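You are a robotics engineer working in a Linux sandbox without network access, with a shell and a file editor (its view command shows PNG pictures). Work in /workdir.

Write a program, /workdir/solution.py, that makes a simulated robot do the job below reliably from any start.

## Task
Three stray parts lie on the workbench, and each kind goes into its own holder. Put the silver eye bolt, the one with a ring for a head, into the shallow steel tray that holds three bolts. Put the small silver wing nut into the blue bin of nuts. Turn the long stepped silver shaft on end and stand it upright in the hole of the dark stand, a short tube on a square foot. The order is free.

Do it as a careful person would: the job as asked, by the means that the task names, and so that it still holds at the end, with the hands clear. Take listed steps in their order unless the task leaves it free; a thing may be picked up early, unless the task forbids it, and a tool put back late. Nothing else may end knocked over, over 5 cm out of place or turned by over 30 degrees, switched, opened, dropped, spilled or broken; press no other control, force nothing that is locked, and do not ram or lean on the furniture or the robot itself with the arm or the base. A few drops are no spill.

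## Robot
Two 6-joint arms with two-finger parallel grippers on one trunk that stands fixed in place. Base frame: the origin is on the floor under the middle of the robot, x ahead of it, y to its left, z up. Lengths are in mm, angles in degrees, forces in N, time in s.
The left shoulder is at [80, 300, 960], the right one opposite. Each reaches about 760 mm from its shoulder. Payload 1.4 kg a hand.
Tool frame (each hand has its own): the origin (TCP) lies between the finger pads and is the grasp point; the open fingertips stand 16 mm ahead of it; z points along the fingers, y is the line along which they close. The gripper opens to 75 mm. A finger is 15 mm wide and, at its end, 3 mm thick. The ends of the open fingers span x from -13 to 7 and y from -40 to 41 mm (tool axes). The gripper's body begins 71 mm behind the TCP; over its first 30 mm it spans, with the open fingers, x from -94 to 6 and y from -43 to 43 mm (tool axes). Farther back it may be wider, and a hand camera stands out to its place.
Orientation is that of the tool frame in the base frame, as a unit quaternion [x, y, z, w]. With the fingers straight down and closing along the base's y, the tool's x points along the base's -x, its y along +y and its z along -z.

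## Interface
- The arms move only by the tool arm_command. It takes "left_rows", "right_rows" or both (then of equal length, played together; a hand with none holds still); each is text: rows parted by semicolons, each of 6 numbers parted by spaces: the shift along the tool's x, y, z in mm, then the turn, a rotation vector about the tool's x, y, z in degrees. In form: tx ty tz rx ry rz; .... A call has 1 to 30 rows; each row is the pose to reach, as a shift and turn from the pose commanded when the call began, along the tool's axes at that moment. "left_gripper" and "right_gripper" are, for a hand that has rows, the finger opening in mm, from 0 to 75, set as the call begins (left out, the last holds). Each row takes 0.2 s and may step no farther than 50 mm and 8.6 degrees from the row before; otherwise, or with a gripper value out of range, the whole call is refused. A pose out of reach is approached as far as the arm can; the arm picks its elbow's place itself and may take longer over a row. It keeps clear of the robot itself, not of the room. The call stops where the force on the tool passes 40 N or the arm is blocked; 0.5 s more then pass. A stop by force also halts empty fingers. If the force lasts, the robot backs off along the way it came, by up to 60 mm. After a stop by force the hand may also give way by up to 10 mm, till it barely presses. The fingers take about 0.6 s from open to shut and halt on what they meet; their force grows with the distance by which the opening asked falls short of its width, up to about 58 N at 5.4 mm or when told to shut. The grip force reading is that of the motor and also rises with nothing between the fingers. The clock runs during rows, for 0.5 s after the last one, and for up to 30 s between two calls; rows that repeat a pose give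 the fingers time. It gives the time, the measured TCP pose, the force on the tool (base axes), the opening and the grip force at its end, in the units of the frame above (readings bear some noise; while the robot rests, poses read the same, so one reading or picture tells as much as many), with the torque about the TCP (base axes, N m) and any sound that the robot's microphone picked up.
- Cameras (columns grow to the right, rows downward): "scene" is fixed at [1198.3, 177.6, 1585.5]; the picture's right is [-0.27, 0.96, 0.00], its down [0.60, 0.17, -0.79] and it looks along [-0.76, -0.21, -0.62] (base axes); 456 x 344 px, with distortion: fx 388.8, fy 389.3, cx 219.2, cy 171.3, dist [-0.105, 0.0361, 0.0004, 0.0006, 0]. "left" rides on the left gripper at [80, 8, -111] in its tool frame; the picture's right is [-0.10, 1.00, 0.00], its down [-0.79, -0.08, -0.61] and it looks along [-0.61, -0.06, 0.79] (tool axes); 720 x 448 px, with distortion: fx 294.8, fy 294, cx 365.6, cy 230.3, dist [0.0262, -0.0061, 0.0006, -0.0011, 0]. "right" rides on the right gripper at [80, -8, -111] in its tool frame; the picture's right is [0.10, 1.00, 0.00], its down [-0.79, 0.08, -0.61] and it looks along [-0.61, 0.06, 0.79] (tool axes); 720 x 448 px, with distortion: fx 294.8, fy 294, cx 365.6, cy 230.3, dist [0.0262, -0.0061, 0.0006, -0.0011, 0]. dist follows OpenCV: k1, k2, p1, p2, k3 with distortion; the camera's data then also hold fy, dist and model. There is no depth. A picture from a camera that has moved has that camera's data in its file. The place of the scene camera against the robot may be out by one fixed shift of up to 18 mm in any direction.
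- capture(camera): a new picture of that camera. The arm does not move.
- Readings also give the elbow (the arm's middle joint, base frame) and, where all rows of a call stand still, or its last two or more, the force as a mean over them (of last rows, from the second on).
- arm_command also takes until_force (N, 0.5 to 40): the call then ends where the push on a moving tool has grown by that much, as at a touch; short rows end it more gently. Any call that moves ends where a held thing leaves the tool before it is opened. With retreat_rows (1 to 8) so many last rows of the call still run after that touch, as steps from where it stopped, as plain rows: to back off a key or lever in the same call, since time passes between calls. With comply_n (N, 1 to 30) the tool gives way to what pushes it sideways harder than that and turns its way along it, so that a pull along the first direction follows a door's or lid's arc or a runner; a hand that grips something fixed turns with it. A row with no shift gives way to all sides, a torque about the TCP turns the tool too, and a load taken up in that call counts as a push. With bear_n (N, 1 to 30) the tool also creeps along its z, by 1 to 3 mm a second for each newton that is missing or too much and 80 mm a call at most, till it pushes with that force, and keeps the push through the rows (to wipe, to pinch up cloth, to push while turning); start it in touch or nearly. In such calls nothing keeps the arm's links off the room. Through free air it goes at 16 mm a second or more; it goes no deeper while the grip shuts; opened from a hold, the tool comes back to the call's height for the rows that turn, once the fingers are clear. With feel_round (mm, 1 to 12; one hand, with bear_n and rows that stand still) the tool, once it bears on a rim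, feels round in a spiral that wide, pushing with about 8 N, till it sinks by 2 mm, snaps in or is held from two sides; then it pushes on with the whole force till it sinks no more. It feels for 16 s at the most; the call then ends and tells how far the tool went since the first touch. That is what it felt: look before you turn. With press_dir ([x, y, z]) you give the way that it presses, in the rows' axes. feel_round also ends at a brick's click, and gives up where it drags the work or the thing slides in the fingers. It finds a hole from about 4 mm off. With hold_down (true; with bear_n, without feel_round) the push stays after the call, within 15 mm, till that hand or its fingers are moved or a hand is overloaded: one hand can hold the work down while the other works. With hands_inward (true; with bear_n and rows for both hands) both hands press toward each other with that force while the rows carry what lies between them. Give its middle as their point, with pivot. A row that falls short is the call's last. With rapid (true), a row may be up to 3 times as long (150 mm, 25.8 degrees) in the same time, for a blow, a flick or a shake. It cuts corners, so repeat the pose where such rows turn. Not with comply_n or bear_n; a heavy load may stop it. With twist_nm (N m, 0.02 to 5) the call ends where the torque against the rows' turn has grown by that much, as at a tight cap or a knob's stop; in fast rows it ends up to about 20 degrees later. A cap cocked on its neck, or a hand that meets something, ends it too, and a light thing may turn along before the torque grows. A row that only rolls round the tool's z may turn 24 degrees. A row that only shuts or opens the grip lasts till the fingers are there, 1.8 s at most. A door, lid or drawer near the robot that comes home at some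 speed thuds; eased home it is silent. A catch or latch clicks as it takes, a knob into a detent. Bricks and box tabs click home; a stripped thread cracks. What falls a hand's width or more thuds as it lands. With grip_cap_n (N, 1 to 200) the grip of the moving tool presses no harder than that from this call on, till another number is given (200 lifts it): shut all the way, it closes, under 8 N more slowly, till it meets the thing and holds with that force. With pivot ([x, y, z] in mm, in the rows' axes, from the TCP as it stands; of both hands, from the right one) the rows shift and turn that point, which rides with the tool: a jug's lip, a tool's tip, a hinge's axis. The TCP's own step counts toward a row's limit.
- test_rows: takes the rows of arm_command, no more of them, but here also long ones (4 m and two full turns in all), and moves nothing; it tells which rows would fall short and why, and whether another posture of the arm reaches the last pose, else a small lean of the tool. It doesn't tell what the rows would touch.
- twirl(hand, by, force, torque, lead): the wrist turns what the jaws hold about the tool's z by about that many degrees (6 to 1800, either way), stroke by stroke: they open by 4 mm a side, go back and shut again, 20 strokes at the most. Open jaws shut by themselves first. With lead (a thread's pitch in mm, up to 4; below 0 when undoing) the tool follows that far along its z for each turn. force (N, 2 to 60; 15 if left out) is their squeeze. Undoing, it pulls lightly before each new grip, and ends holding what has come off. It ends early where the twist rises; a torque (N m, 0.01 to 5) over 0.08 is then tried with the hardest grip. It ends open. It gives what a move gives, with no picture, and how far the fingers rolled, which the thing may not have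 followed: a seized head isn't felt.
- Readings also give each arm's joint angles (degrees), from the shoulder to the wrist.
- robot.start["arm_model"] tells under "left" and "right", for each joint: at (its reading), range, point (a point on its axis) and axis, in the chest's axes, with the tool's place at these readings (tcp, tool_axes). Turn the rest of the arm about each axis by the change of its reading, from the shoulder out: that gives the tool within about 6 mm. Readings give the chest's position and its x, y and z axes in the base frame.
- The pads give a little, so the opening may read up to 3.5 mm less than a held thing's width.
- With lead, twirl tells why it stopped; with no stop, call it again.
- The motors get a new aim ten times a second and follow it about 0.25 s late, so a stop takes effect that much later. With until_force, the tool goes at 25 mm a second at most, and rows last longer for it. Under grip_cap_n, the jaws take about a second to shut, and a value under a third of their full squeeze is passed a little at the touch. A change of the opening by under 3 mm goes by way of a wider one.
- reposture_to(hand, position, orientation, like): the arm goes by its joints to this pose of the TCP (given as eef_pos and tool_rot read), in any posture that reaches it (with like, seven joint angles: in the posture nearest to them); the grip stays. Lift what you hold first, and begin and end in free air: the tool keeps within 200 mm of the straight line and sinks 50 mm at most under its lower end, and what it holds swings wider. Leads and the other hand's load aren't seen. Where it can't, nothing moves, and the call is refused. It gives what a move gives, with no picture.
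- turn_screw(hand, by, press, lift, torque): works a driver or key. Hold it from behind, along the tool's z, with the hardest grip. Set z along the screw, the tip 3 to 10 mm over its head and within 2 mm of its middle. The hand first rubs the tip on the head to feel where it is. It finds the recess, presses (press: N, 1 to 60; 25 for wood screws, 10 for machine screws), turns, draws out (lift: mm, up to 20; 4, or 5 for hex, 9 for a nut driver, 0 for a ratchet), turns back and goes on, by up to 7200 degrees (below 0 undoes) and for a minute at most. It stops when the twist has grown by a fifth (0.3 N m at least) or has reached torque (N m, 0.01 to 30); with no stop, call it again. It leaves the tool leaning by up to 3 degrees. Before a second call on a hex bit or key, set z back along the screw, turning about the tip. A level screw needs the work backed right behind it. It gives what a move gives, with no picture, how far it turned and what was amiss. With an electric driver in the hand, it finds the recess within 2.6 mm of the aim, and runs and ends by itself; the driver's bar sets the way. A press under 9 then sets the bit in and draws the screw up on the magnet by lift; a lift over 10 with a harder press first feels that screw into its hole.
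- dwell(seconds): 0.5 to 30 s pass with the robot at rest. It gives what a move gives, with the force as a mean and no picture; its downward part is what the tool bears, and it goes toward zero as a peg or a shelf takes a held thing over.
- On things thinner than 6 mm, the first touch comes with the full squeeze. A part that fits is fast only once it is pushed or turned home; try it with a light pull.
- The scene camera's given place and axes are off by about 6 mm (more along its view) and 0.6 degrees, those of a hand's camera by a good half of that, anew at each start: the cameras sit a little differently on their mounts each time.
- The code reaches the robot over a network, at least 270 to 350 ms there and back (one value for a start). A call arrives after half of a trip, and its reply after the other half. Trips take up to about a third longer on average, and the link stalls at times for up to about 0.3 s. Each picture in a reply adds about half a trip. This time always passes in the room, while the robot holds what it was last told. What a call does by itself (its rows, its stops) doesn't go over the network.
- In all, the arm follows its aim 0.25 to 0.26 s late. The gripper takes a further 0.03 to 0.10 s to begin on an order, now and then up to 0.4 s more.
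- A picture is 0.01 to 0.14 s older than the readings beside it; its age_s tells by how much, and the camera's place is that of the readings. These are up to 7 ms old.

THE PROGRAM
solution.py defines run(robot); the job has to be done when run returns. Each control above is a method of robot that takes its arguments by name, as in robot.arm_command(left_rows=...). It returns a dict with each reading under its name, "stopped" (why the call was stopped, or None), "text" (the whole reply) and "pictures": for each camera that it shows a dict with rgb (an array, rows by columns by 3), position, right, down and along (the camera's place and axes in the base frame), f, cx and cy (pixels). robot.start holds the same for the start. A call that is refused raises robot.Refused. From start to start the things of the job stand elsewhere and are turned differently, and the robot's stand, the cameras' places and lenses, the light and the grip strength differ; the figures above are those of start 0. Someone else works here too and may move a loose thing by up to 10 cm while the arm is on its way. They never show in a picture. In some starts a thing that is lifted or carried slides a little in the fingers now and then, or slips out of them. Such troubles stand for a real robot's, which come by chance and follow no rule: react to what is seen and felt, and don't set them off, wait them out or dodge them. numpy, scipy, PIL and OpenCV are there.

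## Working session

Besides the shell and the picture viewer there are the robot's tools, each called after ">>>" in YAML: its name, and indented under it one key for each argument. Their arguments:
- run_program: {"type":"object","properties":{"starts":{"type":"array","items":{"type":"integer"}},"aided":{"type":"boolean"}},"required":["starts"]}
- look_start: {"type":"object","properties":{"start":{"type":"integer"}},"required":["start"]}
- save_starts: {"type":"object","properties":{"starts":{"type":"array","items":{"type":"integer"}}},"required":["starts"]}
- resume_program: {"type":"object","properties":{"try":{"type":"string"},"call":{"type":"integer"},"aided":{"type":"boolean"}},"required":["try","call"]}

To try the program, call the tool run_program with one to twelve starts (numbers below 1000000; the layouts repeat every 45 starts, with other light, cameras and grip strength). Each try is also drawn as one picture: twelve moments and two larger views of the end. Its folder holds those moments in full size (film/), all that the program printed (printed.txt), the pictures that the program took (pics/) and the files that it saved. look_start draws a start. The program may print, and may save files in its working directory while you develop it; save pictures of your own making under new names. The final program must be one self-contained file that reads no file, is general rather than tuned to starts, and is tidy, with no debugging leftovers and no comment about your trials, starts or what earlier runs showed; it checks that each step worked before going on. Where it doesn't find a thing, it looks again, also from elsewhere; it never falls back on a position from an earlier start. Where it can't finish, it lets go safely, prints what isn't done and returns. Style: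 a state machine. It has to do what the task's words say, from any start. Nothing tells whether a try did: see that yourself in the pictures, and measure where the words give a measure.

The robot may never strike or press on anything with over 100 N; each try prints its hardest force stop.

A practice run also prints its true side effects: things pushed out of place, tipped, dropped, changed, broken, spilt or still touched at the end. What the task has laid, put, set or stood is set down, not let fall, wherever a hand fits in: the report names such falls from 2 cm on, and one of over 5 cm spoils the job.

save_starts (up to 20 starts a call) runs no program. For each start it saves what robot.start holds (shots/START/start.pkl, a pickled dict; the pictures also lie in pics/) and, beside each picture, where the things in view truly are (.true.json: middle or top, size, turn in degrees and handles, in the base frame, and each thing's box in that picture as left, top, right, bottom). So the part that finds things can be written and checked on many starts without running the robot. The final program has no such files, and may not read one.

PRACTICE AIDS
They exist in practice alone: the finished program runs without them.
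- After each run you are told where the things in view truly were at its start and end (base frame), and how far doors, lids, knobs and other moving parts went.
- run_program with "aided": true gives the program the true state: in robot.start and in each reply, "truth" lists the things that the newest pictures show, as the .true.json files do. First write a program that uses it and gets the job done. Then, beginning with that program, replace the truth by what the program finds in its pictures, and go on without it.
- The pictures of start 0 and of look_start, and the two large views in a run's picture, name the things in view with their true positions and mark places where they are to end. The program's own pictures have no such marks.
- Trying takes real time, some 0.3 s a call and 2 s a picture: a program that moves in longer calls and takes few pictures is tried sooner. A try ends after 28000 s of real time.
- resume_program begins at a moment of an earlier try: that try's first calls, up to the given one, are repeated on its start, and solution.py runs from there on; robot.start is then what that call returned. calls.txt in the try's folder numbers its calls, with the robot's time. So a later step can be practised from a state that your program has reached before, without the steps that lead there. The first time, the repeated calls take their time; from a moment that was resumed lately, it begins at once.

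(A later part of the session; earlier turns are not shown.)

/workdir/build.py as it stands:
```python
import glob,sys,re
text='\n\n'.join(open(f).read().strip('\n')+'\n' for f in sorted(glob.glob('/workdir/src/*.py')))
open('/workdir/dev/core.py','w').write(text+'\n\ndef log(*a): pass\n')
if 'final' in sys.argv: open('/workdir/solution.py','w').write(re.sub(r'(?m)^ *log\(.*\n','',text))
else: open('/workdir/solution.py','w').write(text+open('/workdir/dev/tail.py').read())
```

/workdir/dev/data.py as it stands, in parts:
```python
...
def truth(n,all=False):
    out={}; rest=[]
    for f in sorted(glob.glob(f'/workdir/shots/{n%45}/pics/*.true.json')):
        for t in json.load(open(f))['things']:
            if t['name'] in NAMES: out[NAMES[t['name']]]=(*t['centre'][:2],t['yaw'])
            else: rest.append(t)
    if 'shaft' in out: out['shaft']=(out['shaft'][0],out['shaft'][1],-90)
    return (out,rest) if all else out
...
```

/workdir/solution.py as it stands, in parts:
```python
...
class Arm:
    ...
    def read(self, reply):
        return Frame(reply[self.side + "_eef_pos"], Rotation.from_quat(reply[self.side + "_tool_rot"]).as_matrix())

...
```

```bash
cd /workdir && dev/py - <<E
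from data import *
rows=[]
for n in range(40):
    tr,rest=truth(n,True)
    s=tr['stand']; b=tr.get('bin',(0,0,0))
    rows.append((round(min(np.hypot(s[0]-80,s[1]-300),np.hypot(s[0]-80,s[1]+300))),n,s,b,tr['tray'][:2]))
for r in sorted(rows)[::-1][:12]: print(r)
print([r[0] for r in sorted(rows)])
E
grep -E '^> ' runs/018_start32/calls.log | grep -v route | tail -30 | cut -c1-200; cat src/20_arm.py
```

```text
(756, 32, (801.0, 71.0, -157.0), (577.0, -146.0, -67.0), (620.0, 200.0))
(744, 11, (790.0, 76.0, 165.0), (581.0, -230.0, 123.0), (620.0, 200.0))
(742, 21, (787.0, 75.0, -86.0), (588.0, -254.0, -104.0), (620.0, 200.0))
(740, 28, (802.0, 140.0, 78.0), (659.0, -187.0, 78.0), (620.0, 250.0))
(740, 14, (769.0, 29.0, -58.0), (649.0, -219.0, -37.0), (620.0, 200.0))
(737, 17, (778.0, 63.0, -92.0), (696.0, -117.0, 178.0), (620.0, 250.0))
(733, 19, (760.0, -27.0, 167.0), (621.0, -214.0, 116.0), (620.0, 250.0))
(729, 31, (781.0, 99.0, -83.0), (643.0, -162.0, 149.0), (620.0, 250.0))
(727, 2, (772.0, 76.0, 173.0), (658.0, -201.0, -38.0), (620.0, 200.0))
(718, 23, (744.0, 27.0, -151.0), (669.0, -151.0, -84.0), (670.0, 200.0))
(718, 18, (763.0, 78.0, -111.0), (594.0, -153.0, 99.0), (620.0, 200.0))
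(713, 37, (742.0, 36.0, 159.0), (673.0, -148.0, -1.0), (620.0, 200.0))
[591, 613, 617, 640, 658, 662, 664, 666, 668, 676, 683, 686, 690, 691, 693, 696, 697, 697, 697, 701, 702, 702, 704, 707, 709, 710, 711, 713, 713, 718, 718, 727, 729, 733, 737, 740, 740, 742, 744, 756]
> STATE check_box wing nut
> peek right [ 616.  -126.6  998. ] 0.70
> lies in <647.7 -114.2 871 y33 m0.36 v1> <671.1 -99.0 871 y-72 m0.21 v1> <582.3 -147.3 871 y89 m0.17 v1> <572.4 -103.1 871 y16 m0.16 v1>
> STATE choose wing nut
> STATE plan shaft
> unmoved tray <621.1 199.7 860 y1 m0.29 v1> <621.7 199.6 860 y2 m0.32 v1> 1.48
> unmoved bin <578.7 -147.4 860 y-67 m0.00 v0> <572.9 -149.3 860 y-69 m0.46 v1> 8.15
> unmoved stand <800.8 69.7 860 y22 m0.00 v0> <800.8 69.7 860 y22 m0.00 v0> 0.00
> direct left None inf
> shift left [ 59.2  -0.1  20.6   4.1   0.  -23.4  15.3   0.2] 4.13
> STATE approach shaft
> confirm shaft <530.6 178.5 876 y-90 m0.31 v5> <531.9 178.1 876 y-95 m0.28 v1> 5.83
> STATE grasp shaft
> near [-0.1 -0.4  1.6  0.1 -0.2  0.1]
> touch 2 0.97 [-0.8 -0.1 -2.5  0.3  0.7  0.3]
> width 25.00
> STATE drag shaft
> drag [-21.6  10.2  -6.9   1.4   6.5   1.9]
> drag [1.3 2.2 2.4 0.5 3.5 1.1]
> STATE let_lie shaft
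> peek left [ 484.3  159.6 1016.2] 7.60
> lies <509.4 186.1 876 y-92 m0.33 v3>
> STATE plan shaft
> unmoved tray <621.7 200.0 860 y1 m0.29 v1> <622.3 200.5 860 y1 m0.34 v1> 0.99
> unmoved bin <578.7 -147.4 860 y-67 m0.00 v0> <578.7 -147.4 860 y-67 m0.00 v0> 0.00
> unmoved stand <800.8 69.7 860 y22 m0.00 v0> <800.8 69.7 860 y22 m0.00 v0> 0.00
> direct left [ -6.2 179.5   4.3 -12.6   7.2 172.1  -4.4  11.3] 169.47
> shift left [77.6  0.3 19.8  1.1  0.  -2.5  4.4  1.6] 3.55
> STATE choose shaft
> STATE finish None
# ---------------------------------------------------------------- arm model

OPEN = 75.0
FINGER_DEPTHS = (1.5, 7, 14, 23, 34, 46, 60, 72)


def hand_balls():
    """The hand as balls in the tool's frame: x, y, z, radius, and the share of the opening in y."""
    balls = []
    for depth in FINGER_DEPTHS:
        radius = 1.5 + depth / 8
        back = np.interp(depth, (0, 66, 76), (-8, -62, -94)) + radius
        for x in np.linspace(5.5 - radius, back, 2 + int((-radius - back) / max(9, 2 * radius))):
            balls += [(x, side * radius, 16 - depth, radius, side / 2) for side in (1, -1)]
    balls += [(1, side * (depth / 4 - 2), 16 - depth, 5, side / 2) for depth in range(36, 77, 8) for side in (1, -1)]
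    balls += [(x, y, -86, 16, 0) for x in (-83, -57, -31, -5) for y in (-31, 0, 31)]
    balls += [(-44, 0, z, 31, 0) for z in (-118, -145, -175)]
    balls += [(x, 0, -121, 7, 0) for x in range(0, 75, 12)]
    return np.array(balls)


def travel_between(first, second):
    """Roughly how far the hand's parts travel between joint vectors."""
    return length((second - first) * (9, 9, 6, 4, 3, 2))


def with_elbow(q, elbow):
    """Joint vectors with another elbow angle and the wrist in the same direction."""
    return q + (elbow - q[..., 2:3]) * (0, -0.5, 1, -0.5, 0, 0)


class Arm:
    """Kinematics of one arm and the errors between its readings and its true pose.

    Joint vectors hold azimuth, shoulder, elbow, wrist pitch, wrist side and roll. The errors are
    six joint offsets, three sags under gravity, the tool's shift in the start pose and the camera's seat.
    """

    USUAL = np.r_[0, -0.6, -0.25, 0, 0, 0, 0.6, 0.25, 0.2, 0, 0, -0.7, np.zeros(6)]
    SPREAD = np.r_[0.5, 0.5, 0.5, 3, 2, 2.5, 0.25, 0.2, 0.15, 2.5, 2.5, 2, 3.5, 3.5, 3.5, 0.3, 0.3, 0.3]
    LEVER, DAMPING = 240, 11
    HAND = hand_balls()

    def __init__(self, start, side):
        model = start["arm_model"][side]
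        chest = np.array(start["chest position"])
        point = np.array(model["point"]) + chest
        tool = Frame(model["tcp"] + chest, spin(spin_of(np.array(model["tool_axes"]).T)))
        roll_axis = np.array(model["axis"][6])
        wrist = point[6] + roll_axis * ((point[5] - point[6]) @ roll_axis)
        self.side = side
        self.base = np.array([point[0, 0], point[0, 1], point[1, 2]])
        self.offset = length(point[1] - self.base)
        self.links = length([point[3] - point[1], point[4] - point[3], wrist - point[4]])
        self.hand = tool.axes.T @ (tool.origin - wrist)
        used = [0, 1, 3, 4, 5, 6]
        self.limits = np.array(model["range"])[used]
        self.limits[1:5] += (self.joints(tool) - np.array(model["at"])[used])[1:5, None]
        self.limits[2, 0] = 0
        self.camera = self.read(start).inverse() @ camera_frame(start["pictures"][side])
        self.home = self.joints(self.read(start))
        self.errors = self.USUAL.copy()
        self.fingertips = None

    def read(self, reply):
        return Frame(reply[self.side + "_eef_pos"], Rotation.from_quat(reply[self.side + "_tool_rot"]).as_matrix())

    def chain(self, q):
        """Elbow, pitch joint and wrist as points, and the axes of the wrist's first link."""
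        lean = np.cumsum(q[..., 1:4], -1)
        out = self.offset + np.cumsum(np.sin(np.radians(lean)) * self.links, -1)
        up = np.cumsum(np.cos(np.radians(lean)) * self.links, -1)
        azimuth = np.radians(q[..., :1])
        points = self.base + np.stack([out * np.cos(azimuth), out * np.sin(azimuth), up], -1)
        return points, turn(2, q[..., 0]) @ turn(1, lean[..., 2])

    def tool(self, q):
        points, axes = self.chain(q)
        return Frame(points[..., 2, :], axes @ turn(0, q[..., 4]) @ turn(2, q[..., 5])) @ Frame(self.hand)

    def joints(self, tool):
        """Inverse of tool(); out of reach, the elbow comes out negative."""
        wrist = tool.origin - tool.axes @ self.hand - self.base
        azimuth = np.arctan2(wrist[..., 1], wrist[..., 0])
        local = turn(2, -np.degrees(azimuth)) @ tool.axes
        lean = np.arctan2(local[..., 0, 2], local[..., 2, 2]) % (2 * np.pi)
        side = -np.arcsin(np.clip(local[..., 1, 2], -1, 1))
        roll = np.arctan2(local[..., 1, 0], local[..., 1, 1])
        upper, fore, last = self.links
        out = length(wrist[..., :2]) - self.offset - last * np.sin(lean)
        up = wrist[..., 2] - last * np.cos(lean)
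        cosine = (out ** 2 + up ** 2 - upper ** 2 - fore ** 2) / (2 * upper * fore)
        elbow = np.arccos(np.clip(cosine, -1, 1)) - np.sqrt(2 * np.maximum(cosine - 1, 0))
        shoulder = np.arctan2(out, up) - np.arctan2(fore * np.sin(elbow), upper + fore * np.cos(elbow))
        return np.degrees(np.stack([azimuth, shoulder, elbow, lean - shoulder - elbow, side, roll], -1))

    def jacobian(self, q):
        """For each joint: how it shifts and turns the tool, the turn counted as a shift at the end of a lever."""
        points, axes = self.chain(q)
        tool, across = self.tool(q), axes[..., 1]
        shoulder = self.base + self.offset * np.cross(across, UP)
        pivots = np.stack([self.base + 0 * across, shoulder, *np.moveaxis(points, -2, 0), points[..., 2, :]], -2)
        turns = np.stack([UP + 0 * across, across, across, across, axes[..., 0], tool.axes[..., 2]], -2)
        return np.concatenate([np.cross(turns, tool.origin[..., None, :] - pivots), self.LEVER * turns], -1)

    @staticmethod
    def offsets(q, errors):
        lever = np.sin(np.radians(np.cumsum(q[..., 1:4], -1)))
        moment = lever @ np.array([[0.6, 0, 0], [0.5, 1, 0], [0.15, 0.3, 1]])
        offsets = np.zeros(np.shape(q)) + errors[:6]
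        offsets[..., 1:4] += moment * errors[6:9]
        return offsets

    def bend(self, q, errors):
        """Degrees by which the joints differ from their readings: their offsets, and a fixed shift of the tool."""
        read, bent = self.tool(np.array([self.home, self.home + self.offsets(self.home, errors)])).origin
        jacobian = self.jacobian(q)
        normal = jacobian @ np.swapaxes(jacobian, -1, -2) + self.DAMPING ** 2 * np.eye(6)
        shift = np.linalg.solve(normal, jacobian[..., :3] @ (errors[9:12] + read - bent)[:, None])[..., 0]
        return self.offsets(q, errors) + np.degrees(shift)

    def true_tool(self, q, errors=None):
        return self.tool(q + self.bend(q, self.errors if errors is None else errors))

    def reach_for(self, tool):
        """The joint readings that bring the tool truly nearest to a pose, and the degrees that the elbow has to spare.

        As the arm straightens, the elbow's bend grows so that its product with the reading stays about the same.
        """
        q = true = self.joints(tool)
        elbow = true[..., 2:3]
        for _ in range(3):
            q = with_elbow(q, np.maximum(q[..., 2:3], np.maximum(elbow / 2, 10)))
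            bend = self.bend(q, self.errors)
            product = (bend * q)[..., 2:3]
            square = elbow * abs(elbow) - 4 * product
            spare = np.sign(square) * np.sqrt(abs(square))
            q = with_elbow(true - bend, np.maximum((elbow + spare) / 2, np.sqrt(np.maximum(product, 0))))
        return q, spare[..., 0]

    def true_joints(self, tool):
        return self.reach_for(tool)[0]

    def seat(self, errors=None):
        return self.camera.nudged((self.errors if errors is None else errors)[12:])

    def slack(self, tool):
        """Degrees to the nearest joint limit; the elbow counts a third, as it gives little reach."""
        (q, spare), true = self.reach_for(tool), self.joints(tool)
        room = np.minimum(np.minimum(q, true) - self.limits[:, 0], self.limits[:, 1] - np.maximum(q, true))
        room[..., 2] = np.minimum(room[..., 2], spare) / 3
        return room.min(-1)

    def balls(self, tool, opening, held=None):
        """The hand, its camera, the arm and what it holds at these true poses, as middles and radii of balls."""
        joints, axes = self.chain(self.joints(tool))
        hand = self.HAND[:, :3] + np.outer(self.HAND[:, 4], (0, opening, 0))
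        camera = self.camera.origin + (7, 0, -9)
        motors = Frame(joints[..., 2, :], axes).place(np.array([(-68.0, 0, -4), (-45, 0, -50), (0, 0, -74)]))
        share = np.linspace(0, 1, 7)[:, None]
        shoulder = np.broadcast_to(self.base, joints[..., :1, :].shape)
        links = [joints[..., :1, :] * (1 - share) + end * share for end in (joints[..., 1:2, :], shoulder)]
        load, load_radii = (np.zeros((0, 3)), []) if held is None else held.balls
        middles = np.concatenate([tool.place(np.vstack([hand, camera, load])), motors, *links], -2)
        return middles, np.r_[self.HAND[:, 3], 17, load_radii, 38, 30, 40, np.full(14, 38)]
```

```bash
cd /workdir && dev/rs; cat dev/config.py; python build.py final && wc -l solution.py && grep -n -E 'log\(|traceback|/workdir|open\(|truth|pickle|import ' solution.py; awk 'length>120' solution.py | wc -l; python -m pyflakes solution.py 2>&1 | head; python - <<E
import ast,re
src=open('/workdir/solution.py').read(); t=ast.parse(src)
names=[n.name for n in ast.walk(t) if isinstance(n,(ast.FunctionDef,ast.ClassDef))]
for n in ast.walk(t):
    if isinstance(n,ast.Assign):
        for x in n.targets:
            for y in ast.walk(x):
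                if isinstance(y,ast.Name): names.append(y.id)
                if isinstance(y,ast.Attribute): names.append(y.attr)
print([n for n in set(names) if len(re.findall(r'\b'+n+r'\b',src))<2])
# unused locals
for f in ast.walk(t):
    if isinstance(f,ast.FunctionDef):
        st={x.id for x in ast.walk(f) if isinstance(x,ast.Name) and isinstance(x.ctx,ast.Store)}|{a.arg for a in f.args.args}
        ld={x.id for x in ast.walk(f) if isinstance(x,ast.Name) and isinstance(x.ctx,ast.Load)}
        if st-ld-{'_','self'}: print(f.name,st-ld)
E
grep -n '#' solution.py | grep -v -- '-----' | head
```

```text
CAP=650
2215 solution.py
8:import copy
9:from dataclasses import dataclass, replace
10:from functools import cached_property, lru_cache
12:import cv2
13:import numpy as np
14:from scipy.optimize import least_squares
15:from scipy.spatial.transform import Rotation
507:        colour = np.log(blur(self.rgb.astype(np.float32), 1.0) + 8)
526:        grey = np.log(sum(colours) / 3 + 8)
729:    colour = np.log(blur(view.rgb.astype(np.float32), 0.7) + 8)
747:    colour = np.log(blur(view.rgb.astype(np.float32), 0.7) + 12)
0
python3.13: No module named pyflakes
['__matmul__', '__getitem__']
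candidates {'_', 'sheet'}
scan {'sheet'}
shift_move {'grip'}
shaft_tool {'rest'}
```

```bash
cd /workdir && cat src/25_shapes.py src/40_things.py
```

```text
# ---------------------------------------------------------------- shapes

def block(low, high):
    """A box between two corners, as a solid: its frame, half sizes and corner radius."""
    return Frame(np.add(low, high) / 2), np.subtract(high, low) / 2, 0.0


def drum(start, end, radius):
    """A cylinder whose axis lies in the plane y = 0, as a solid."""
    along = np.subtract(end, start)
    frame = Frame(np.add(start, end) / 2, turn(1, np.degrees(np.arctan2(along[0], along[2]))))
    return frame, np.array([radius, radius, length(along) / 2]), radius


def wire(corners, radius=0.0, step=6.0):
    """Outline points along a line through the corners: place, direction and radius of each."""
    corners = np.asarray(corners, float)
    run = np.r_[0, np.cumsum(length(np.diff(corners, axis=0)))]
    stops = np.linspace(0, run[-1], max(2, round(run[-1] / step)) + 1)
    points = np.stack([np.interp(stops, run, column) for column in corners.T], -1)
    along = np.diff(points, axis=0)
    rows = np.c_[points[:-1] + along / 2, along / length(along)[:, None], np.full(len(along), radius)]
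    return np.vstack([rows, rows * (1, 1, 1, -1, -1, -1, 1)]) if radius else rows


def oval(middle, first, second):
    angle = np.linspace(0, 2 * np.pi, 49)[:, None]
    return middle + np.cos(angle) * first + np.sin(angle) * second


def level_ring(x, z, radius):
    return oval((x, 0, z), (radius, 0, 0), (0, radius, 0))


def rectangle(x, y, z):
    return [(x, y, z), (-x, y, z), (-x, -y, z), (x, -y, z), (x, y, z)]


def open_box(x, y, height, wall, front):
    return [block((-x, -y, 0), (x, y, wall)), block((-x, -y, 0), (x, wall - y, front)),
            block((-x, y - wall, 0), (x, y, height)), block((-x, -y, 0), (wall - x, y, height)),
            block((x - wall, -y, 0), (x, y, height))]


@dataclass(eq=False)
class Shape:
    """A thing in its own frame, whose origin lies on the bench when the thing rests there.

    Each of the levels pairs a height above the bench with the cross-section that shows there.
    A fit is judged by so many witnesses, the views that it matches best.
    """
    name: str
    solids: list
    outline: np.ndarray
    colour: str
    period: int
    levels: tuple
    centre: tuple = (0, 0, 0)
    weight: float = 0.0
    least_match: float = 0.2
    witnesses: int = 2

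    @cached_property
    def reach(self):
        return length(self.outline[:, :3]).max() + self.outline[:, 6].max()

    @property
    def floor(self):
        """Half length, half width and height of a box's floor."""
        return self.solids[0][1] * (1, 1, 2)

    @cached_property
    def balls(self):
        rows = np.unique(self.outline[:, [0, 1, 2, 6]], axis=0)
        return rows[np.linspace(0, len(rows) - 1, min(len(rows), 36)).astype(int)]

    def distance(self, points):
        """Signed distance of points, given in the shape's frame, from its solids."""
        nearest = np.inf
        for frame, half, radius in self.solids:
            beyond = abs((points - frame.origin) @ frame.axes) - half
            a, b, c = beyond[..., 0] + radius, beyond[..., 1] + radius, beyond[..., 2]
            flat = np.hypot(np.maximum(a, 0), np.maximum(b, 0)) + np.minimum(np.maximum(a, b), 0) - radius
            gap = np.hypot(np.maximum(flat, 0), np.maximum(c, 0)) + np.minimum(np.maximum(flat, c), 0)
            nearest = np.minimum(nearest, gap)
        return nearest

    def hides(self, points, eye):
        """Whether the solids stand between each point and the eye, all in the shape's frame."""
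        hidden = np.zeros(points.shape[:-1], bool)
        for frame, half, radius in self.solids:
            inner = half - np.minimum(half / 2, 1) - (0.2 * radius, 0.2 * radius, 0)
            start, ray = (points - frame.origin) @ frame.axes, (eye - points) @ frame.axes + 1e-9
            enter, leave = (-np.sign(ray) * inner - start) / ray, (np.sign(ray) * inner - start) / ray
            hidden |= np.maximum(enter.max(-1), 0) < np.minimum(leave.min(-1), 1)
        return hidden

    def toppled(self, frame):
        """The same thing at rest in another way."""
        outline = np.c_[frame.place(self.outline[:, :3]), self.outline[:, 3:6] @ frame.axes.T, self.outline[:, 6]]
        solids = [(frame @ own, half, radius) for own, half, radius in self.solids]
        return Shape(self.name, solids, outline, self.colour, 360, self.levels, frame.place(np.array([self.centre]))[0])


SHAFT_STEPS = ((95, 42.5, 12.5), (42.5, -27, 16), (-27, -95, 12.5))
SHAFT = Shape(
    "shaft", [drum((a, 0, 16), (b, 0, 16), r) for a, b, r in SHAFT_STEPS],
    np.vstack([wire([(a, 0, 16), (b, 0, 16)], r, 8) for a, b, r in SHAFT_STEPS]
              + [wire(oval((x, 0, 16), (0, r, 0), (0, 0, r)), step=5)
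                 for x, r in ((95, 11.5), (42.5, 16), (-27, 16), (-65, 12.5), (-95, 11.5))]),
    "steel", 360, ((16, 16),), (2.6, 0, 16), 8.7, 0.18)
SHAFT_FOOT = Frame((95, 0, 16))
BOLT = Shape(
    "eye bolt", [drum((-26.3, 0, 0), (-26.3, 0, 8), 16.2), drum((-12, 0, 4), (42.5, 0, 4), 4)],
    np.vstack([wire(level_ring(-26.3, 4, 12.6), 3.7, 4), wire([(-9, 0, 4), (42.5, 0, 4)], 4.1, 4),
               wire(oval((42.5, 0, 4), (0, 3.5, 0), (0, 0, 3.5)), step=2)]),
    "steel", 360, ((4, 4),), (-7.5, 0, 4), least_match=0.26)
NUT = Shape(
    "wing nut", [drum((0, 0, 0), (0, 0, 10), 6.5)] + [drum((5 * s, 0, 6), (17.5 * s, 0, 18), 2.5) for s in (1, -1)],
    np.vstack([wire([(0, 0, 1), (0, 0, 8)], 7, 2)]
              + [wire(level_ring(0, z, r), step=2) for z, r in ((0, 6.7), (9.2, 3.8))]
              + [wire(oval((12 * s, 0, 12), (5.5 * s, 0, 5.5), (-3 * s, 0, 3.1))[np.r_[32:49, :17]], step=2)
                 for s in (1, -1)]),
    "steel", 180, ((5, 5),), (0, 0, 7))
TOPPLED_NUT = NUT.toppled(Frame((0, 7, 7), turn(0, 100)))
TRAY = Shape(
    "tray", open_box(75, 50, 28, 2, 28),
    np.vstack([wire(rectangle(73, 49, 28), step=8), wire(rectangle(70, 47, 2), step=8)]),
    "steel", 180, ((28, 1),))
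BIN = Shape(
    "bin", open_box(74, 116, 125, 4, 68),
    np.vstack([wire([(71, 115, 0), (-71, 115, 0), (-71, -113, 0), (71, -113, 0), (71, 115, 0)], step=14),
               wire([(-73, -115, 68), (73, -115, 68)], step=8),
               wire([(-71, -113, 0), (-73, -113, 125), (-73, 116, 125),
                     (73, 116, 125), (73, -113, 125), (71, -113, 0)], step=10)]
              + [wire([(71 * s, 115, 0), (73 * s, 116, 125)], step=10) for s in (1, -1)]),
    "blue", 360, ((2, 2),), least_match=0.15, witnesses=9)
STAND = Shape(
    "stand", [block((-40, -40, 0), (40, 40, 8)), drum((0, 0, 0), (0, 0, 48), 24)],
    np.vstack([wire(rectangle(39, 39, z)) for z in (0, 7)] + [wire([(0, 0, 8), (0, 0, 47.5)], 23.5, 4)]
              + [wire(level_ring(0, 47.5, r), step=4) for r in (23.5, 13.8)]),
    "dark", 90, ((4, 4), (40, 40)))
FLANGE_BOLT = Shape(
    "bolt", [drum((-19.5, 0, 10), (-13, 0, 9), 9.5), drum((-13, 0, 9), (20, 0, 5), 5)],
    np.vstack([wire([(-19.5, 0, 10), (-13, 0, 9)], 8.7, 2), wire([(-11, 0, 9), (20, 0, 5)], 4.7, 6),
               wire([(-4, 0, 11.5), (20, 0, 8.5)], step=3)]
              + [wire(oval((x, 0, z), (0, r, 0), (r / 7, 0, r)), step=3)
                 for x, z, r in ((-19.5, 10, 8.5), (-13, 9, 8.7), (20, 5, 4.5))]),
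    "steel", 360, ((7, 7),), (0, 0, 8), least_match=0.1)
HEX_NUT = Shape(
    "nut", [drum((0, 0, 0), (0, 0, 8), 9.5)],
    np.vstack([wire(level_ring(0, z, r), step=3) for z, r in ((0, 9), (8, 8.7), (8, 4.7))]),
    "steel", 1, ((4, 4),), (0, 0, 4))
CONTENTS = {TRAY: (FLANGE_BOLT, 3), BIN: (HEX_NUT, 10)}
# ---------------------------------------------------------------- finding things

SEARCHED = (430, 920, -500, 420)
BLURS = (3.5, 1.6, 0.7)


@dataclass(eq=False)
class Thing:
    """A shape at a pose, with the views that it was fitted to and how well it matched them."""
    shape: Shape
    pose: Frame
    match: float = 0.0
    views: tuple = ()

    @property
    def centre(self):
        return self.pose.place(np.array([self.shape.centre], float))[..., 0, :]

    @property
    def balls(self):
        return self.pose.place(self.shape.balls[:, :3]), self.shape.balls[:, 3]

    def at(self, frame):
        """The thing, whose pose is given in a frame, in the base frame."""
        return Thing(self.shape, frame @ self.pose)

    def distance(self, points):
        return self.shape.distance((points - self.pose.origin[..., None, :]) @ self.pose.axes)

    def beside(self, points):
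        """Signed distance of points from the thing as seen from above."""
        return self.distance(points * (1, 1, 0) + (0, 0, BENCH + self.shape.levels[0][1]))

    def hides(self, points, eye):
        return self.shape.hides(*((place - self.pose.origin) @ self.pose.axes for place in (points, eye)))


@lru_cache(maxsize=10)
def materials(view):
    """For each pixel: how unlike the bench it is, and how like each colour of the things."""
    colour = np.log(blur(view.rgb.astype(np.float32), 0.7) + 8)
    tone = np.dstack([colour.mean(-1), colour[..., 0] - colour[..., 2], np.ones(view.wood.shape, np.float32)])
    known = cv2.resize(tone * view.wood[..., None], None, fx=0.25, fy=0.25, interpolation=cv2.INTER_AREA)
    bench = cv2.resize(blur(known, 7) + 1e-3 * known.mean((0, 1)) + 1e-9, tuple(view.size))
    darker, cooler = (bench[..., i] / bench[..., 2] - tone[..., i] for i in (0, 1))
    glare = cv2.morphologyEx((view.rgb.min(-1) > 215).astype(np.uint8), cv2.MORPH_OPEN, np.ones((7, 7), np.uint8))
    strange = np.clip(np.hypot(darker / 0.4, cooler / 0.2) * 1.5 - 0.5, 0, 1) * (1 - glare)
    strange = cv2.morphologyEx(strange, cv2.MORPH_CLOSE, np.ones((3, 3), np.uint8))
    blue = np.clip((-tone[..., 1] - 0.25) / 0.2, 0, 1)
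    grey = (1 - blue) * np.clip((0.2 + cooler) / 0.15, 0, 1)
    images = {"strange": strange, "blue": blue, "steel": grey * np.clip((1.9 - darker) / 0.5, 0, 1),
              "dark": grey * np.clip((darker - 0.5) / 0.3, 0, 1)}
    return {name: (1 + 254 * image).astype(np.uint8) * (view.depth == 255) for name, image in images.items()}


@lru_cache(maxsize=10)
def edge_fields(view):
    """The picture's edges as unit vectors of twice their normal's angle, for each of BLURS."""
    colour = np.log(blur(view.rgb.astype(np.float32), 0.7) + 12)
    tone = np.dstack([colour.mean(-1), colour[..., 0] - colour[..., 2]])
    across, down = cv2.Sobel(tone, -1, 1, 0, scale=1 / 8), cv2.Sobel(tone, -1, 0, 1, scale=1 / 8)
    field = np.dstack([(across ** 2 - down ** 2).sum(-1), (2 * across * down).sum(-1)])
    field /= cv2.dilate(length(field), np.ones((3, 3), np.uint8))[..., None] + 0.04 ** 2
    return [(np.tanh(blur(field, sigma) * max(1, 0.7 * sigma)) * 127).astype(np.int8) for sigma in BLURS]


def doubled_normal(step):
    """What an edge field shows on a line that runs along a step in the picture."""
    angle = 2 * np.arctan2(step[..., 0], -step[..., 1])
    return np.stack([np.cos(angle), np.sin(angle)], -1)


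def contour(thing, view, others=()):
    """The points of a thing's outline that a view sees, in the thing's frame; their normals; the share seen."""
    eye = (view.camera.origin - thing.pose.origin) @ thing.pose.axes
    places, along, radius = np.split(thing.shape.outline, [3, 6], 1)
    normal = np.cross(along, places - eye)
    points = places + normal / length(normal)[:, None] * radius
    facing = ~thing.shape.hides(points, eye)
    points, along = points[facing], along[facing]
    placed = thing.pose.place(points)
    shown = view.shows(placed)
    for other in others:
        shown &= ~other.hides(placed, view.camera.origin)
    step = view.project(thing.pose.place(points + along)[shown]) - view.project(placed[shown])
    return points[shown], doubled_normal(step) * length(step)[:, None], shown.mean()


def slide(pose, change):
    """A pose moved in the plane of the bench by x, y and yaw."""
    return Frame(pose.origin + change * (1, 1, 0), turn(2, change[..., 2]) @ pose.axes)


def fit(thing, views, others=(), stages=(0, 1, 2), move=slide, spread=None):
    """Moves a thing till its outline lies on the edges in the views; its match tells how well it does."""
    views = tuple(view for view in views if contour(thing, view, others)[2] > 0.3)
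    spread = np.array([6, 6, 480 / max(thing.shape.reach, 30)] if spread is None else spread)
    count = len(spread)
    for stage in stages:
        probes = move(thing.pose, np.vstack([np.zeros(count), np.eye(count)]))
        terms = []
        for view in views:
            points, normals = contour(thing, view, others)[:2]
            pixels = view.project(probes.place(points)).astype(np.float32).reshape(count + 1, -1)
            if len(points) > 5:
                field = edge_fields(view)[stage].astype(np.float32)
                terms.append((field, pixels[0], pixels[1:] - pixels[0], normals.ravel().astype(np.float32) / 127))
        if not terms:
            return Thing(thing.shape, thing.pose)
        sizes = np.array([length(term[3].reshape(-1, 2)).sum() * 127 for term in terms])

        def responses(changes):
            return np.array([
                cv2.remap(field, (start + changes.astype(np.float32) @ slope).reshape(len(changes), -1, 2), None,
                          cv2.INTER_LINEAR).reshape(len(changes), -1) @ normals
                for field, start, slope, normals in terms])

        def cost(changes):
            return 0.002 * ((changes / spread) ** 2).sum(-1) - responses(changes).sum(0) / sizes.sum()

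        tries = np.stack(table(*[np.linspace(-1, 1, 5 if count == 3 else 3)] * count), -1) * spread / 2.5 ** stage
        change = evolve(cost, tries, spread / 2.5 ** stage / 2, count, 4, 15)[0]
        match = np.sort(responses(change[None])[:, 0] / sizes)[-thing.shape.witnesses:].mean()
        thing = Thing(thing.shape, move(thing.pose, change), float(match), views)
    return thing


def leant(pose, change):
    """The shaft's pose, shifted along its own axes and leant about its foot, around its y and z."""
    turned = spin(np.concatenate([0 * change[..., :1], change[..., 3:]], -1))
    return pose @ SHAFT_FOOT @ Frame(change[..., :3], turned) @ SHAFT_FOOT.inverse()


def fit_upright(shaft, views):
    """Fits the upright shaft, which can turn between the pads but hardly lean across them."""
    return fit(shaft, views, (), (0, 1, 2), leant, (5, 5, 5, 2, 0.5))


def fit_held(held, tool, views):
    """The best match for the upright shaft, which may have turned between the pads and slid along its axis."""
    def slip(pose, change):
        x, z, angle = np.moveaxis(change, -1, 0)
        return tool @ Frame(np.stack([x, 0 * x, z], -1), turn(1, angle)) @ tool.inverse() @ pose

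    starts = [Thing(SHAFT, slip(tool @ held.pose, np.array([0, 0, angle]))) for angle in range(-40, 41, 10)]
    found = sorted((fit(shaft, views, (), (0, 1), slip, (4, 8, 6)) for shaft in starts), key=lambda shaft: -shaft.match)
    found = [fit_upright(Thing(SHAFT, shaft.pose @ Frame((along, 0, 0))), views)
             for shaft in found[:2] for along in range(-27, 46, 9)]
    log("held", *[f"{shaft.match:.2f}/{(shaft.centre - held.at(tool).centre)[2]:.0f}" for shaft in found])
    return max(found, key=lambda shaft: shaft.match - length(shaft.centre - held.at(tool).centre) / 1000)


def anchored(view, thing):
    """A copy of a view whose camera is moved so that it sees a thing exactly at its known place."""
    view = copy.copy(view)
    view.camera = thing.pose @ fit(thing, [view], (), (1, 2)).pose.inverse() @ view.camera
    return view


def candidates(shape, views, others, area, count=16):
    """Places where no view sees wood through a thing but some do around it, each with its score."""
    step = 3.0 if shape.reach > 60 else 2.0
    reach = np.arange(-int(shape.reach / step) - 5, int(shape.reach / step) + 6) * step
    yaws = np.arange(0, shape.period, np.clip(600 / shape.reach, 6, 20))
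    points = bench_grid(area, step)
    score = np.zeros((len(yaws),) + points.shape[:2], np.float32)
    for level, section in shape.levels:
        points[..., 2] = BENCH + level
        strange, colour = (np.array([view.sample(materials(view)[name], points) for view in views])
                           for name in ("strange", shape.colour))
        solid = (strange.sum(0, np.float32) / 255 / np.maximum((strange > 0).sum(0, np.float32), 1)) ** 2
        free = np.ones_like(solid)
        for other in others:
            free *= other.beside(points) > 3
        body, around = solid * colour.max(0) / 255 * free, solid * free
        for sheet, yaw in zip(score, yaws):
            x, y = np.meshgrid(reach, reach, indexing="ij")
            gap = shape.distance(np.stack([x, y, np.full_like(x, section)], -1) @ turn(2, yaw))
            inside, band = gap <= 0, (gap > 2) & (gap < 9)
            sheet += cv2.filter2D(body, -1, inside / inside.sum(), borderType=cv2.BORDER_CONSTANT)
            sheet -= cv2.filter2D(around, -1, band / band.sum())
    found = []
    for _ in range(count):
        k, i, j = np.unravel_index(score.argmax(), score.shape)
        if score[k, i, j] < 0.15 * len(shape.levels):
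            break
        found.append((Thing(shape, on_bench(*points[i, j, :2], yaws[k])), score[k, i, j] / len(shape.levels)))
        alike = abs((yaws - yaws[k] + shape.period / 2) % shape.period - shape.period / 2) < 25
        near = int(max(8, shape.reach / 5) / step)
        score[alike, max(i - near, 0):i + near + 1, max(j - near, 0):j + near + 1] = 0
    return found


def find(shapes, views, others, area, bench=None):
    """The best match for a thing in an area that is seen twice, clear of the others and on the bench; or None."""
    def ranked(found):
        found = [(thing, score) for thing, score in found
                 if len(thing.views) > 1 and all(np.mean(other.beside(thing.balls[0]) < 0) < 0.15 for other in others)
                 and (bench is None or bench.margin(thing.centre[None, None]) > -5)]
        return sorted(found, key=lambda pair: -pair[0].match - 0.3 * pair[1])

    found = ranked((fit(thing, views, (), (0, 1)), score)
                   for shape in shapes for thing, score in candidates(shape, views, others, area))
    found = ranked((fit(thing, views, others, (1, 2)), score) for thing, score in found[:4])
    log("found", *[value for pair in found[:2] for value in pair])
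    sure = (thing for thing, score in found if thing.match - thing.shape.least_match > 0.3 * max(0.7 - score, 0))
    return next(sure, None)


def scan(shape, box, views, count, known=()):
    """The best matches for a shape on the floor of the tray or bin, apart from the things known to lie there."""
    x, y = table(*[np.arange(11 - half, half - 9, 3) for half in box.shape.floor[:2]])
    yaws = np.arange(0, shape.period, np.clip(450 / shape.reach, 10, 20))
    poses = box.pose @ Frame(np.c_[x, y, x * 0 + box.shape.floor[2]], turn(2, yaws)[:, None])
    middles = Thing(shape, poses[0]).centre
    views = [view for view in views if view.arm is not None]
    score, weight = np.zeros(poses.origin.shape[:2]), 0.3
    for view in views:
        seen = view.shows(middles) & ~box.hides(middles, view.camera.origin)
        if seen.any():
            field = edge_fields(view)[1].astype(np.float32) / 127
            seen = seen * 250 / length(view.camera.origin - box.pose.origin)
            weight += seen
            typical = np.flatnonzero(seen)[length(middles[seen > 0] - middles[seen > 0].mean(0)).argmin()]
            for sheet, row in zip(score, poses):
                points, normals = contour(Thing(shape, row[typical]), view)[:2]
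                if len(points) > 5:
                    response = (view.sample(field, row.place(points)) * normals).sum((1, 2))
                    sheet += response / length(normals).sum() * seen

    def within_walls(pose, play):
        places, radii = Thing(shape, box.pose.inverse() @ pose).balls
        return (abs(places[..., :2]) + radii[:, None] < box.shape.floor[:2] + play).all((-1, -2))

    def unknown(places):
        return np.all([length(places - thing.centre) > 9 for thing in known], 0)

    score *= within_walls(poses, 1.5) * unknown(middles) / weight
    found = []
    while len(found) < count and score.max() > 0.05:
        best = np.unravel_index(score.argmax(), score.shape)
        found.append(fit(Thing(shape, poses[best]), views, [box], (1, 2)))
        score[:, Thing(shape, poses[best]).distance(middles) < 9] = 0
    found = [thing for thing in found if within_walls(thing.pose, 2.5) and unknown(thing.centre)]
    return sorted(found, key=lambda thing: -thing.match)


def contents(box, views):
    shape, most = CONTENTS[box.shape]
    return [thing for thing in scan(shape, box, views, most + 3)[:most] if thing.match > shape.least_match]


def near_edge(views):
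    """The x of the bench's near edge: the line along y on which the views agree most in showing an edge."""
    points = bench_grid((440, 620, -380, 400), 2)
    response, count = 0.0, 0
    for view in views:
        step = view.project(points + (0, 1, 0)) - view.project(points)
        field = view.sample(edge_fields(view)[1].astype(np.float32), points)
        shown = view.shows(points)
        response += ((field * doubled_normal(step)).sum(-1) * shown).sum(1)
        count += shown.sum(1)
    return points[np.argmax(response / np.maximum(count, 300)), 0, 0]


class Bench:
    """How far each place is from the bench's edge and from things of no known shape."""

    STEP = 4

    def __init__(self, views, things):
        self.edge = near_edge(views)
        points = bench_grid(SEARCHED, self.STEP)
        strange = np.array([view.sample(materials(view)["strange"], points) for view in views])
        for image, view in zip(strange, views):
            for thing in things:
                image[thing.hides(points, view.camera.origin)] = 0
        free = ((strange > 0) & (strange < 128)).sum(0) >= np.maximum(0.4 * (strange > 0).sum(0), 1)
        for thing in things:
            free |= thing.beside(points) < 14
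        free = cv2.morphologyEx(free.astype(np.uint8), cv2.MORPH_CLOSE, np.ones((5, 5), np.uint8))
        free = cv2.copyMakeBorder(free * (points[..., 0] > self.edge), 1, 1, 1, 1, cv2.BORDER_CONSTANT, value=0)
        inner, outer = (cv2.distanceTransform(mask, cv2.DIST_L2, 5) for mask in (free, 1 - free))
        self.room = (inner - outer) * self.STEP

    def margin(self, points):
        cells = ((points[..., 1::-1] - SEARCHED[2::-2]) / self.STEP + 1).astype(np.float32)
        return cv2.remap(self.room, cells, None, cv2.INTER_LINEAR, borderMode=cv2.BORDER_REPLICATE)
```

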